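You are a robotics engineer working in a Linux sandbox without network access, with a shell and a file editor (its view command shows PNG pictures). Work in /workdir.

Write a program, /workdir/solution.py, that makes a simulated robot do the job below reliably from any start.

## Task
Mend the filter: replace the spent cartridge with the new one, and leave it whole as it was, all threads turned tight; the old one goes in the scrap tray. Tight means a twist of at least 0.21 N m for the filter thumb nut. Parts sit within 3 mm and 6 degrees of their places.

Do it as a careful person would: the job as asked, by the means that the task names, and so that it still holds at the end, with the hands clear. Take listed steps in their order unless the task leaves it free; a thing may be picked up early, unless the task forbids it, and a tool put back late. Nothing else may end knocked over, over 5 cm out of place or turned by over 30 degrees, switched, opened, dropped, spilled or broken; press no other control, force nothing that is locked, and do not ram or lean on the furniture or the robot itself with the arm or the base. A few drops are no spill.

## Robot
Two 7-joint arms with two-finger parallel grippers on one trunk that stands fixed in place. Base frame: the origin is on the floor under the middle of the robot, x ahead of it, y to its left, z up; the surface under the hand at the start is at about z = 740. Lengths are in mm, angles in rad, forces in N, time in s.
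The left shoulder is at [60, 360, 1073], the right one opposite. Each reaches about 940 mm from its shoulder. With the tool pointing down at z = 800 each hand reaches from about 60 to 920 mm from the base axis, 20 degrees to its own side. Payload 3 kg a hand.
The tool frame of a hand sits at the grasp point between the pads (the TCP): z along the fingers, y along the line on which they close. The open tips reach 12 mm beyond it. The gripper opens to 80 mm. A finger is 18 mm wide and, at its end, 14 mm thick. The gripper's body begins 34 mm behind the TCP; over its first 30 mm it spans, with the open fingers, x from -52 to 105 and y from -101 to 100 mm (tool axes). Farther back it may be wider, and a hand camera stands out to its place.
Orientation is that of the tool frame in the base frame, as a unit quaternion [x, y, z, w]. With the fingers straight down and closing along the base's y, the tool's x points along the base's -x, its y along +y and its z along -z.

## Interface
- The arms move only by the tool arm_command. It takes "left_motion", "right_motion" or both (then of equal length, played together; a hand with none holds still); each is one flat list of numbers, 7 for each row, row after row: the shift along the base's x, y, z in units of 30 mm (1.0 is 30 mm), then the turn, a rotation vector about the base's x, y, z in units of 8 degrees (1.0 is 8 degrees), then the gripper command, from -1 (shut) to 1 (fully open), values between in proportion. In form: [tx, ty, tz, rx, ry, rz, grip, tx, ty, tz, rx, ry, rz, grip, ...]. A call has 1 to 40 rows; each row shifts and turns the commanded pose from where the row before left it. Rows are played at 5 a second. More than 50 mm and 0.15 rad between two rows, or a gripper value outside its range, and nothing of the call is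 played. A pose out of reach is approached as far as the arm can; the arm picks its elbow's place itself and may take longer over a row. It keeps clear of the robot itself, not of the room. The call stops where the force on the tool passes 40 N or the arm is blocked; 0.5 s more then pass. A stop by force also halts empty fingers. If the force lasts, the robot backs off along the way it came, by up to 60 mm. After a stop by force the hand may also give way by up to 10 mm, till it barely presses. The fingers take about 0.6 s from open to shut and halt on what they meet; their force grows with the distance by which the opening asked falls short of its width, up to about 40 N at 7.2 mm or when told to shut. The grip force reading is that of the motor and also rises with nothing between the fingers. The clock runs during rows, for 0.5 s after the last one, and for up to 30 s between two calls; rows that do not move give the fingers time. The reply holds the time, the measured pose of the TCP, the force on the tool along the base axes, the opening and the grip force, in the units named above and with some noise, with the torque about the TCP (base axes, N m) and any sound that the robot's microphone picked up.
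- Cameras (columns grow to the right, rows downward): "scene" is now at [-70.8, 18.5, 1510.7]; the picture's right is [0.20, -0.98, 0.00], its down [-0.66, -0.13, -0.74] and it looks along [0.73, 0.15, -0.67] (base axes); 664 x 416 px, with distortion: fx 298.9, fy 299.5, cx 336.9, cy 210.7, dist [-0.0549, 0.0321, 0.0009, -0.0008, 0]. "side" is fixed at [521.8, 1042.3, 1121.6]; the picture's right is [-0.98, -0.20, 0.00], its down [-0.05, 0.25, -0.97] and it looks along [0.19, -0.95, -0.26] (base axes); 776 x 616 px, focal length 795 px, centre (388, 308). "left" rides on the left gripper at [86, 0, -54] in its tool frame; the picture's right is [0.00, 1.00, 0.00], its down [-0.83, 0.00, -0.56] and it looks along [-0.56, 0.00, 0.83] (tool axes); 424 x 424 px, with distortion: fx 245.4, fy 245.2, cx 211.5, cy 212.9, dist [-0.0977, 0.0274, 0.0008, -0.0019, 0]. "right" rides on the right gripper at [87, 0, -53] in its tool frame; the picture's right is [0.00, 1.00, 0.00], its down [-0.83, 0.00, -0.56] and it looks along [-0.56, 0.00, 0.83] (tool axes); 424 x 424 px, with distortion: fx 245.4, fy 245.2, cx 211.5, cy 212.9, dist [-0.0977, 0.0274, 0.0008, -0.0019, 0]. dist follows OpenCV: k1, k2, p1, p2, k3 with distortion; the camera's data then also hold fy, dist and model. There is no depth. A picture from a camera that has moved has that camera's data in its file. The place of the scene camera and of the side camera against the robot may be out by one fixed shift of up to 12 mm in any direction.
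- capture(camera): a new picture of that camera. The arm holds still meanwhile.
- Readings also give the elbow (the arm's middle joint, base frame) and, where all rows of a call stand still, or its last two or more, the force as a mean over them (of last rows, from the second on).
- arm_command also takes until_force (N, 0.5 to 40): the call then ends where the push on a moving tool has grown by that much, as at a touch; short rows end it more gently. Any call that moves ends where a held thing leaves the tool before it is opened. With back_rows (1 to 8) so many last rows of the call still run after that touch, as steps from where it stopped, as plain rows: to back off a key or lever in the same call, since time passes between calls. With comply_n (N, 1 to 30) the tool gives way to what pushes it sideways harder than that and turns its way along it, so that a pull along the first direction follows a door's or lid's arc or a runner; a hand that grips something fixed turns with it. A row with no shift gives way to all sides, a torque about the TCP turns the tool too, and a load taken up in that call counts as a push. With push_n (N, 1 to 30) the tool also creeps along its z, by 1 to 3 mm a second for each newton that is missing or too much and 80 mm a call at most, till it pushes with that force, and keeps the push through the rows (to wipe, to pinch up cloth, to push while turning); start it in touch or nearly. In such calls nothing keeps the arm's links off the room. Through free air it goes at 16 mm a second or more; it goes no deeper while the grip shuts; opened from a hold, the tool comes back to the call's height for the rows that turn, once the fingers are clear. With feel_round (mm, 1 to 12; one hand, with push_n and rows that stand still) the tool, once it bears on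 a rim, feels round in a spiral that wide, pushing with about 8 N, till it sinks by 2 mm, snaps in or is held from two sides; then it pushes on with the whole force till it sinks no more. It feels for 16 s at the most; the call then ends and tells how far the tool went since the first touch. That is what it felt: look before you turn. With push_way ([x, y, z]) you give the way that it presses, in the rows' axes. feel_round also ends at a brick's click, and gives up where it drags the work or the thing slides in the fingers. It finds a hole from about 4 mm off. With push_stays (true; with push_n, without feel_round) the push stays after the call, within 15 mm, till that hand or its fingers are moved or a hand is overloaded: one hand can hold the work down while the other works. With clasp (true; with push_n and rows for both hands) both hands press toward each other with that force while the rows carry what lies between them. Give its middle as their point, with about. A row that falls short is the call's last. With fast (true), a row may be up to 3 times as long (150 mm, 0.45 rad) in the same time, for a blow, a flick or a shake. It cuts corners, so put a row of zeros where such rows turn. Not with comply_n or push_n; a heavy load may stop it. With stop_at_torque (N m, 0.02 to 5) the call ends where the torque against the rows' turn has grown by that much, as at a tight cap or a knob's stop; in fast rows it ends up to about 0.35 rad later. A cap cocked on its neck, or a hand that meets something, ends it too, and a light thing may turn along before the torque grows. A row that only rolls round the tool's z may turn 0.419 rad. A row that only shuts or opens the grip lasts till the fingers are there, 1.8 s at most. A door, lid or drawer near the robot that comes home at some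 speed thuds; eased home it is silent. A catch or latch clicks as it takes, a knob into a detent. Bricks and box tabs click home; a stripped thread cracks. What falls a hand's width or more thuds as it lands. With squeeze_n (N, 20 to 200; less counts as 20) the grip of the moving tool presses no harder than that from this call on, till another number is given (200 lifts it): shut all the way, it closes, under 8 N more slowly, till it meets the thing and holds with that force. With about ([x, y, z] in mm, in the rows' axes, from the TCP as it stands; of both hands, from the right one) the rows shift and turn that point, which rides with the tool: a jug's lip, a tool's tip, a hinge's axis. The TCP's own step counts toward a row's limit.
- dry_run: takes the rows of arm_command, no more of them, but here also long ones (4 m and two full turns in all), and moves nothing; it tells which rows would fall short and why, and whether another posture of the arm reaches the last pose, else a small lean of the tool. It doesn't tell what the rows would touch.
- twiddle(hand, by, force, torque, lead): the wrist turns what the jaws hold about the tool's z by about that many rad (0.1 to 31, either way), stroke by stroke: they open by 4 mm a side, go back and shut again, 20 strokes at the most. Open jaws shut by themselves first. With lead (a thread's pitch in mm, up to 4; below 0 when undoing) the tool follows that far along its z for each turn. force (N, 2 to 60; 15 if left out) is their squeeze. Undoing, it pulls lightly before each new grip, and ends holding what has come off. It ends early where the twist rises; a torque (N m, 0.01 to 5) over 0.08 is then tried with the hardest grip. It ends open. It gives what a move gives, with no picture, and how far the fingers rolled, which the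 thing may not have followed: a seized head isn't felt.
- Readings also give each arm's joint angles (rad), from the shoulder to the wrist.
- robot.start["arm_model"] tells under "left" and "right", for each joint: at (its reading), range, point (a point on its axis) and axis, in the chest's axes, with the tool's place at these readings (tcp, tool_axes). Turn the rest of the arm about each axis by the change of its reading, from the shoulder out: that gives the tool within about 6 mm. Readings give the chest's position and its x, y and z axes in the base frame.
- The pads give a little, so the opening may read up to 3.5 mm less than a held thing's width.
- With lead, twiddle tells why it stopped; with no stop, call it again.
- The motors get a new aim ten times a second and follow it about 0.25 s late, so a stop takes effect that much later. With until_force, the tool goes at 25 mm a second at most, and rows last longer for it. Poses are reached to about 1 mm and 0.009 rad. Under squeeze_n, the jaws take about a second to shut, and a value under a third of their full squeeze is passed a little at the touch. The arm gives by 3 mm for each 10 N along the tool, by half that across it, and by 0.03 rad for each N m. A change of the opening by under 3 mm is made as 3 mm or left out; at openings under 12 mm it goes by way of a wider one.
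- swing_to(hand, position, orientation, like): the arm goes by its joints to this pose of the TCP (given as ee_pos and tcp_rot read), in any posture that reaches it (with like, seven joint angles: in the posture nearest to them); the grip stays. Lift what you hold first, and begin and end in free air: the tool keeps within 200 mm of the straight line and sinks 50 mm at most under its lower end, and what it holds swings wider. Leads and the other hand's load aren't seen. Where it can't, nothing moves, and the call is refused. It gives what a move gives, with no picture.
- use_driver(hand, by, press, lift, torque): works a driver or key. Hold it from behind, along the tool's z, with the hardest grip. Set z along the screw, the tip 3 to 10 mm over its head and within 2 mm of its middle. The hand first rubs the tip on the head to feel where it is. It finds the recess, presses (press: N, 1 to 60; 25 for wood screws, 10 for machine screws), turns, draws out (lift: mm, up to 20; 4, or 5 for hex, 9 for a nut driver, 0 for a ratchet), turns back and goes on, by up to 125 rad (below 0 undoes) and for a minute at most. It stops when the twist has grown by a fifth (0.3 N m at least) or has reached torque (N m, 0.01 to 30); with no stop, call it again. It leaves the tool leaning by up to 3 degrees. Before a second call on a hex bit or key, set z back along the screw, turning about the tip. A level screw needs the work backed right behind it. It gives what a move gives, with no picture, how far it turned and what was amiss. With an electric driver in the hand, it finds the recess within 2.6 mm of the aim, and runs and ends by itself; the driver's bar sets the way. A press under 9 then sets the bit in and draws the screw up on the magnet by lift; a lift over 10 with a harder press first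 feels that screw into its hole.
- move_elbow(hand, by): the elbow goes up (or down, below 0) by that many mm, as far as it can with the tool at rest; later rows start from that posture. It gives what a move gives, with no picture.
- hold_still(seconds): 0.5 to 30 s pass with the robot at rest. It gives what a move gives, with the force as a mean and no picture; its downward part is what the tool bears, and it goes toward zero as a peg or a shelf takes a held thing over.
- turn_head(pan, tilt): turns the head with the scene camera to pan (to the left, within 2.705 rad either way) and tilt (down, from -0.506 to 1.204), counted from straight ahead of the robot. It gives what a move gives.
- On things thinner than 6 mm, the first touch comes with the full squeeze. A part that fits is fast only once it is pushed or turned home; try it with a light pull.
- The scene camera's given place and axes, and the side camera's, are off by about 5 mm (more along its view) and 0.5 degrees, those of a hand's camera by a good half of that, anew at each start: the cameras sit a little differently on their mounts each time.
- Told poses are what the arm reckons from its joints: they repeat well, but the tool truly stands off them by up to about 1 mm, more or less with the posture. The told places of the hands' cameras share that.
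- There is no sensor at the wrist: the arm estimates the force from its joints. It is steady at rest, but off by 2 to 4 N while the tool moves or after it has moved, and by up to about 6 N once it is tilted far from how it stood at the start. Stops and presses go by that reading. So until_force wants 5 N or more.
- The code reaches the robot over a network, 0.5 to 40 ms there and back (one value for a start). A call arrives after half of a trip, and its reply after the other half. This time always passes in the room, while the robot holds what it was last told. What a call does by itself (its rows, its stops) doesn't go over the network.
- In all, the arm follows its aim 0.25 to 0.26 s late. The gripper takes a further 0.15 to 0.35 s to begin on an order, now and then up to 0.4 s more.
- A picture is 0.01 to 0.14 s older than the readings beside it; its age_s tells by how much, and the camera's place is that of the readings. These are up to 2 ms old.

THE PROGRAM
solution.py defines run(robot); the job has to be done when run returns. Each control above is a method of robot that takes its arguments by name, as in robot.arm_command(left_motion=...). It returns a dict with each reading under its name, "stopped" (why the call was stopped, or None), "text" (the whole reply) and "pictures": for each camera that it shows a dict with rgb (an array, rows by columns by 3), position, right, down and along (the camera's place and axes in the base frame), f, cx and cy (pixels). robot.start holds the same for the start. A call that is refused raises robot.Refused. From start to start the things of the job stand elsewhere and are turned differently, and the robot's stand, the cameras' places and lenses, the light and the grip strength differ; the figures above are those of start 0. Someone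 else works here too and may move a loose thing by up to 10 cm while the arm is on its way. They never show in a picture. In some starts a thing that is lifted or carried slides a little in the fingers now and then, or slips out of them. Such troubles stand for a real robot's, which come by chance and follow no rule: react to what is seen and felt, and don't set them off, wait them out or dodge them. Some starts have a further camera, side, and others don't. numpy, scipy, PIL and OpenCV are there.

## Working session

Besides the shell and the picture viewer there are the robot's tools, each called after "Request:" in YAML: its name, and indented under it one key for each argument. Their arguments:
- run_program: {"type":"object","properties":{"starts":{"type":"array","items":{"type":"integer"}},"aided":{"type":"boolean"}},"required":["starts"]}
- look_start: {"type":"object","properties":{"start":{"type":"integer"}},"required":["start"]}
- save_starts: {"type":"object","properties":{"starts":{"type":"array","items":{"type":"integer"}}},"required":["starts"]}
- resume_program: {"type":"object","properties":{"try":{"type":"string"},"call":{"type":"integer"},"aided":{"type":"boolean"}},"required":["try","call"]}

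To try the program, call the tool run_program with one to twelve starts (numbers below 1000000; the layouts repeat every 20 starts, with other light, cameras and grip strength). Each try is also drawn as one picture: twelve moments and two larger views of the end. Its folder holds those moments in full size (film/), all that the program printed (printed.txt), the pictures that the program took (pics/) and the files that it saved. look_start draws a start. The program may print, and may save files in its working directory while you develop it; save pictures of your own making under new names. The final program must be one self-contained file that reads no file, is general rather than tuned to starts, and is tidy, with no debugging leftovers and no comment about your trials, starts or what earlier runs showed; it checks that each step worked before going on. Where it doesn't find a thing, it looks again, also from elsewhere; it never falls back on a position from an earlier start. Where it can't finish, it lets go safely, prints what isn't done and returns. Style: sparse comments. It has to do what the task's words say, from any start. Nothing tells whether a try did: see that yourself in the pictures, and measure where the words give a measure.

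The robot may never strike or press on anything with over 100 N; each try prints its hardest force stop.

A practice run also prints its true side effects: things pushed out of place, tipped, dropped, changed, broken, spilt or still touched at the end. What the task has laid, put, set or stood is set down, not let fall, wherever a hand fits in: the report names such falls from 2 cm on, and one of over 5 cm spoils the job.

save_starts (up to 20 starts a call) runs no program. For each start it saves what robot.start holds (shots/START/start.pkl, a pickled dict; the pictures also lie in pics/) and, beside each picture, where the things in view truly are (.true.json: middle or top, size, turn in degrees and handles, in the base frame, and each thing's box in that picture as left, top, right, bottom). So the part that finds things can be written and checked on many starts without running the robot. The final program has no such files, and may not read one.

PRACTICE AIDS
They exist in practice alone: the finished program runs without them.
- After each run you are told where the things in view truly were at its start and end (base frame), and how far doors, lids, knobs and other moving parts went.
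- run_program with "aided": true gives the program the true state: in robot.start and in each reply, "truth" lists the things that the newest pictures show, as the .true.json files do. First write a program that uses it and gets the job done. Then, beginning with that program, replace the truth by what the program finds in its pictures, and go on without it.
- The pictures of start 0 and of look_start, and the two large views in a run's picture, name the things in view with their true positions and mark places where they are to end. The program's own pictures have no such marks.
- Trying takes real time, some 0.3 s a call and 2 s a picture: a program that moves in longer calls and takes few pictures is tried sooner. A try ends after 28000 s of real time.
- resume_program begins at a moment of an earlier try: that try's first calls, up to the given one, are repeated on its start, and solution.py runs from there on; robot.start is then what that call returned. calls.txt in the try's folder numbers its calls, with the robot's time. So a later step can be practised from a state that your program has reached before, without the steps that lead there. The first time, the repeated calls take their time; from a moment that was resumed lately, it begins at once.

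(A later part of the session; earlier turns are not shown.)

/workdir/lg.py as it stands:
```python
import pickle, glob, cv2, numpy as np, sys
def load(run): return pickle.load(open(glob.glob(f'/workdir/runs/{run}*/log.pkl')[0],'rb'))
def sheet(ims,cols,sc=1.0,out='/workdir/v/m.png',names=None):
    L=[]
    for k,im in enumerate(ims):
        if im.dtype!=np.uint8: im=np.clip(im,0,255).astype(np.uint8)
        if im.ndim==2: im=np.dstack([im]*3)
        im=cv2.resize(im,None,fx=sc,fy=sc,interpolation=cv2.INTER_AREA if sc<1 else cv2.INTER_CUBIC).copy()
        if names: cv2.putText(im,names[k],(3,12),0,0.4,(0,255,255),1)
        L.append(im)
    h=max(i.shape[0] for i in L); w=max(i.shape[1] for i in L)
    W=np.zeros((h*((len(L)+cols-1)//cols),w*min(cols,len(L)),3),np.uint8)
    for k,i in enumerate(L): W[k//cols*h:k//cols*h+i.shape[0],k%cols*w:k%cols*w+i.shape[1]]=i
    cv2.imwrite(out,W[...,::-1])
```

```bash
cd /workdir; python -c "
from lg import *
L=load('006_start1')
print([(i,e['tag']) for i,e in enumerate(L)])
sel=[1,2,3,4,9,10,11,12,13,14,15,16]
sheet([L[i]['pic']['rgb'] for i in sel],4,1.0,names=[f'{i} '+L[i]['tag'] for i in sel])
"
```

```text
[(0, 'scene'), (1, 'survey'), (2, 'calib'), (3, 'calib'), (4, 'calib'), (5, 'calib'), (6, 'calib'), (7, 'calib'), (8, 'calib'), (9, 'off'), (10, 'high nut'), (11, 'toput filter thumb nut'), (12, 'left filter thumb nut'), (13, 'far filter bowl'), (14, 'near filter bowl'), (15, 'around filter bowl'), (16, 'high filter bowl'), (17, 'toput filter bowl'), (18, 'left filter bowl'), (19, 'far pressure plate'), (20, 'near pressure plate'), (21, 'around pressure plate'), (22, 'high pressure plate'), (23, 'toput pressure plate'), (24, 'left pressure plate'), (25, 'tilted spent cartridge'), (26, 'around spent cartridge'), (27, 'high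 spent cartridge'), (28, 'toput spent cartridge'), (29, 'left spent cartridge'), (30, 'rod'), (31, 'far new cartridge'), (32, 'near new cartridge'), (33, 'tilted new cartridge'), (34, 'around new cartridge'), (35, 'high new cartridge'), (36, 'tofit new cartridge'), (37, 'fit new cartridge'), (38, 'done new cartridge'), (39, 'far pressure plate'), (40, 'near pressure plate'), (41, 'around pressure plate'), (42, 'high pressure plate'), (43, 'tofit pressure plate'), (44, 'fit pressure plate'), (45, 'done pressure plate'), (46, 'far filter bowl'), (47, 'near filter bowl'), (48, 'around filter bowl'), (49, 'high filter bowl'), (50, 'tofit filter bowl'), (51, 'fit filter bowl'), (52, 'done filter bowl'), (53, 'far filter thumb nut'), (54, 'near filter thumb nut'), (55, 'around filter thumb nut'), (56, 'high filter thumb nut'), (57, 'tofit filter thumb nut'), (58, 'fit filter thumb nut'), (59, 'screw'), (60, 'screw'), (61, 'screw'), (62, 'end')]
```

View /workdir/v/m.png

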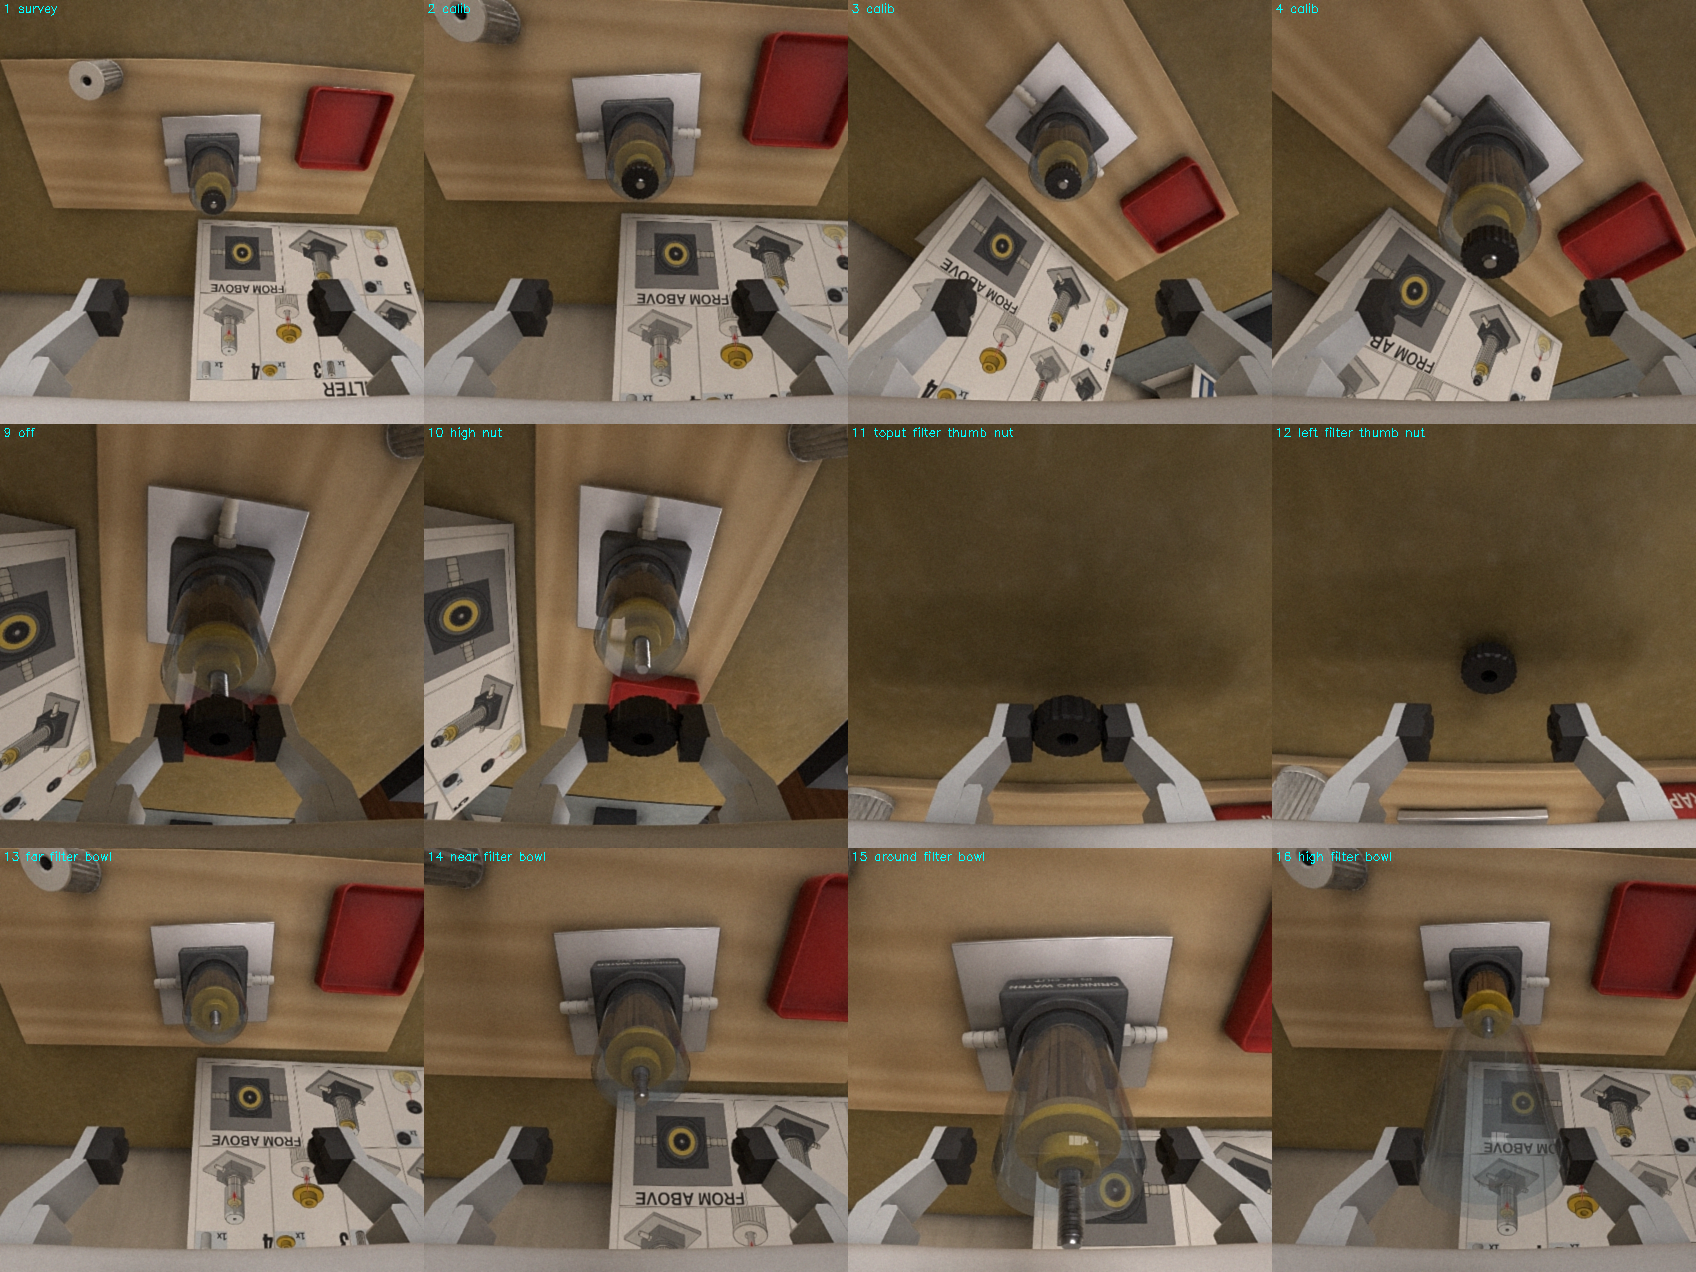

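```bash
cd /workdir; python -c "
from lg import *
L=load('006_start1')
sel=[18,19,21,22,24,25,27,28,30,31,33,35,36,38,39,45,46,47,52,62]
sheet([L[i]['pic']['rgb'] for i in sel],5,0.9,names=[f'{i} '+L[i]['tag'] for i in sel])
"
```

```text
(no output)
```

View /workdir/v/m.png

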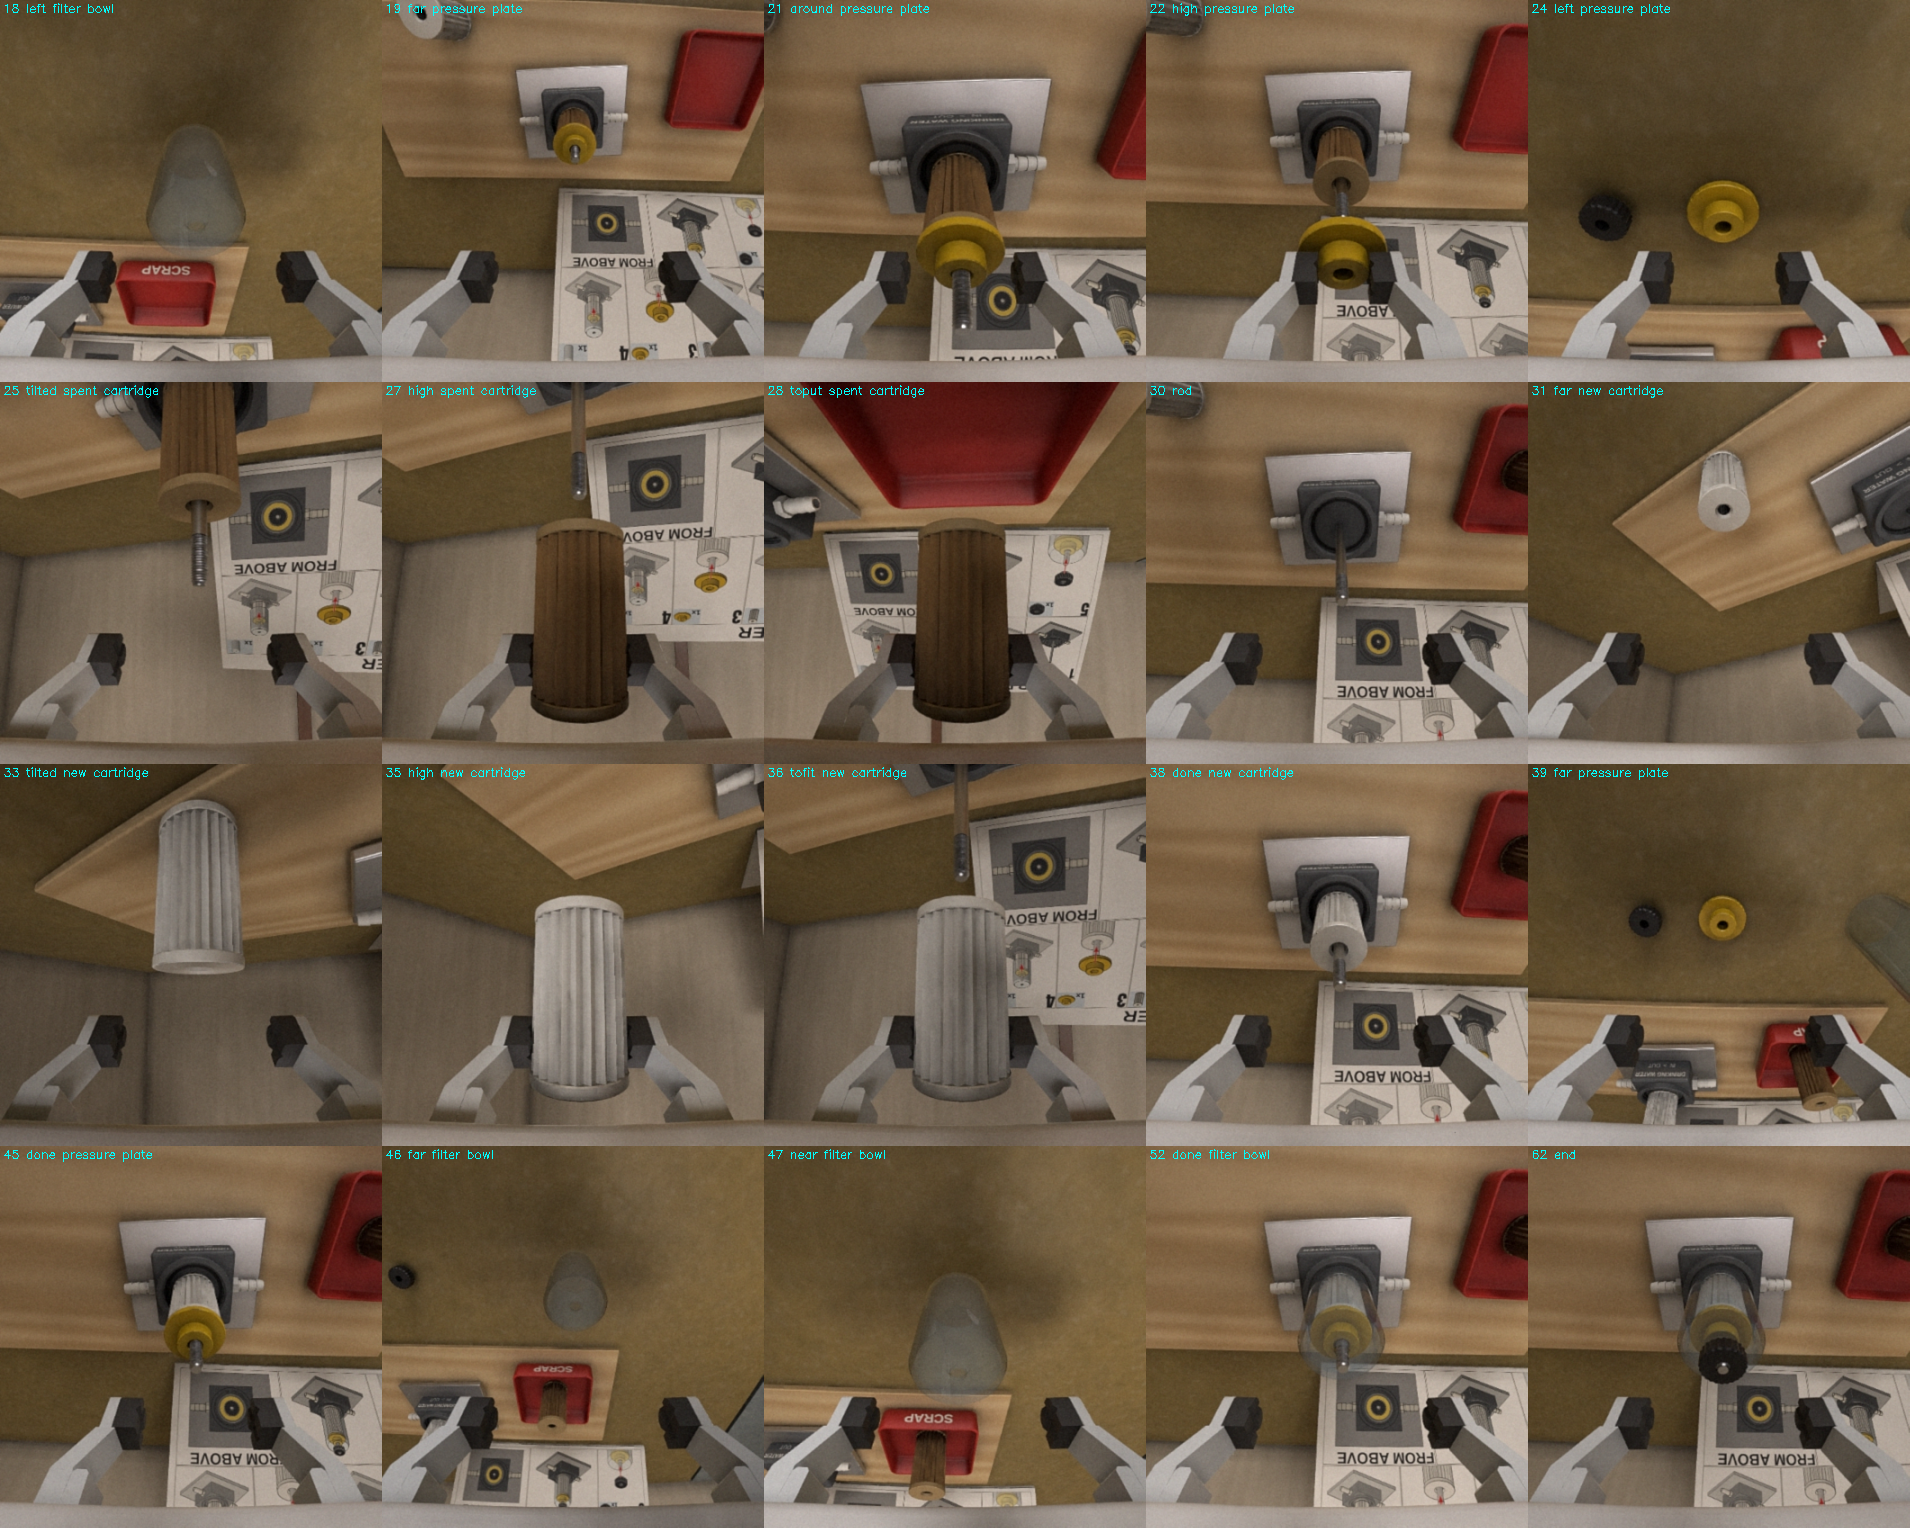

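```bash
cd /workdir; python -c "
from lg import *
S=[pickle.load(open(f'shots/{i}/start.pkl','rb')) for i in range(20)]
sheet([s['pictures']['scene']['rgb'][60:360,130:560] for s in S],4,1.1,names=[str(i) for i in range(20)])
for i,s in enumerate(S): print(i, s['left_ee_pos'], s['right_ee_pos'], s['head pan, tilt'], list(s['pictures']))
"
```

```text
0 [478.0, 263.8, 1067.5] [630.7, -137.1, 1113.3] [0.197, 0.737] ['scene', 'right', 'left', 'side']
1 [453.3, 274.6, 1081.8] [487.8, -199.5, 1158.2] [0.038, 0.777] ['scene', 'right', 'left', 'side']
2 [530.6, 266.6, 1089.9] [639.6, -260.8, 1079.2] [0.148, 0.805] ['scene', 'right', 'left', 'side']
3 [495.6, 250.8, 1104.2] [552.4, -177.7, 1061.2] [0.089, 0.778] ['scene', 'right', 'left', 'side']
4 [530.8, 363.2, 1076.8] [651.0, -118.8, 1077.1] [0.23, 0.763] ['scene', 'right', 'left', 'side']
5 [501.4, 238.0, 1080.6] [548.1, -137.6, 1061.3] [0.188, 0.744] ['scene', 'right', 'left', 'side']
6 [569.3, 218.9, 1132.9] [512.5, -258.9, 1154.5] [-0.017, 0.754] ['scene', 'right', 'left', 'side']
7 [558.7, 238.1, 1098.6] [536.4, -251.5, 1124.3] [0.101, 0.803] ['scene', 'right', 'left', 'side']
8 [498.5, 218.0, 1153.6] [477.5, -216.1, 1081.9] [0.173, 0.789] ['scene', 'right', 'left', 'side']
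9 [571.9, 239.4, 1158.5] [607.9, -247.7, 1120.6] [0.033, 0.819] ['scene', 'right', 'left', 'side']
10 [563.2, 361.8, 1151.1] [558.1, -142.1, 1147.5] [0.101, 0.775] ['scene', 'right', 'left', 'side']
11 [441.0, 289.1, 1089.1] [605.3, -213.2, 1150.6] [0.176, 0.738] ['scene', 'right', 'left', 'side']
12 [659.4, 204.6, 1161.2] [494.7, -268.2, 1121.2] [-0.077, 0.778] ['scene', 'right', 'left', 'side']
13 [534.0, 340.2, 1135.7] [618.6, -226.0, 1168.7] [0.038, 0.731] ['scene', 'right', 'left', 'side']
14 [572.4, 293.6, 1106.4] [577.8, -303.5, 1069.1] [0.103, 0.81] ['scene', 'right', 'left', 'side']
15 [544.2, 153.2, 1063.3] [546.0, -318.9, 1111.8] [0.007, 0.771] ['scene', 'right', 'left', 'side']
16 [583.3, 151.7, 1138.4] [535.9, -321.5, 1090.4] [-0.161, 0.784] ['scene', 'right', 'left', 'side']
17 [472.0, 336.4, 1137.6] [406.5, -59.7, 1062.3] [0.206, 0.761] ['scene', 'right', 'left', 'side']
18 [508.8, 165.5, 1163.3] [526.2, -174.5, 1084.6] [-0.087, 0.798] ['scene', 'right', 'left', 'side']
19 [517.0, 241.4, 1153.3] [583.1, -151.2, 1150.4] [0.021, 0.791] ['scene', 'right', 'left', 'side']
```

View /workdir/v/m.png

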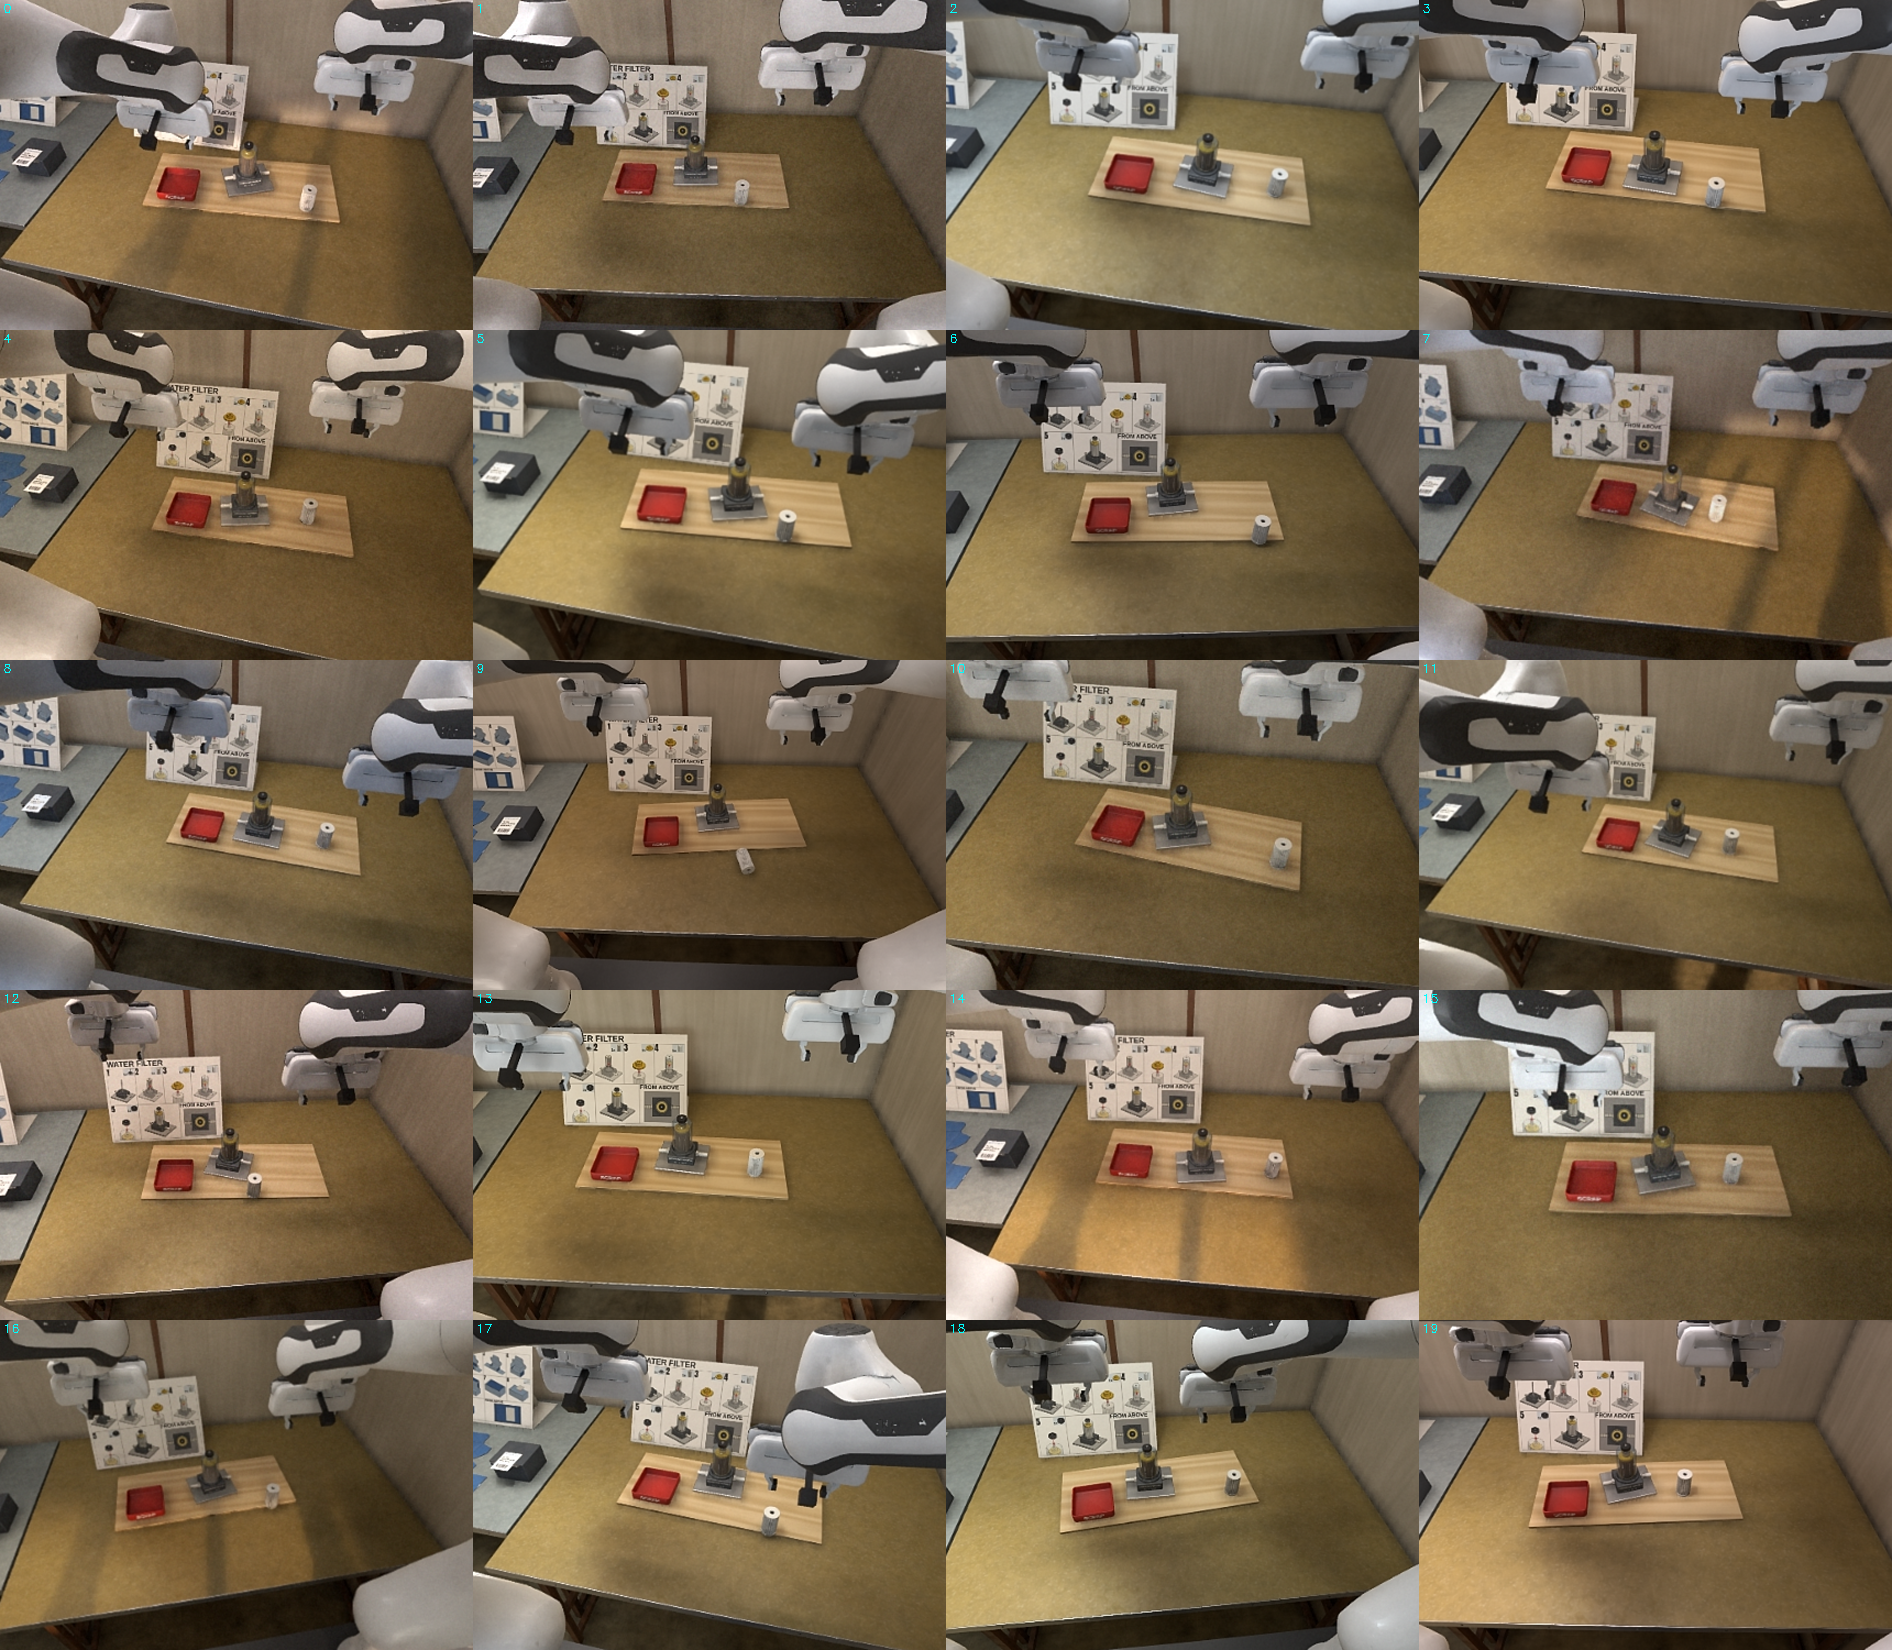

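```bash
cd /workdir; python -c "
from lg import *
L=load('006_start1')
ims=[L[4]['pic']['rgb'][20:300,90:370], L[30]['pic']['rgb'][40:320,80:360], L[24]['pic']['rgb'][130:330,30:310],L[21]['pic']['rgb'][70:380,70:350], L[47]['pic']['rgb'][90:300,100:340], L[35]['pic']['rgb'][120:400,80:350]]
ims=[np.clip(255*(i/255.)**0.6,0,255) for i in ims]
sheet(ims,3,2.3)
"
```

```text
(no output)
```

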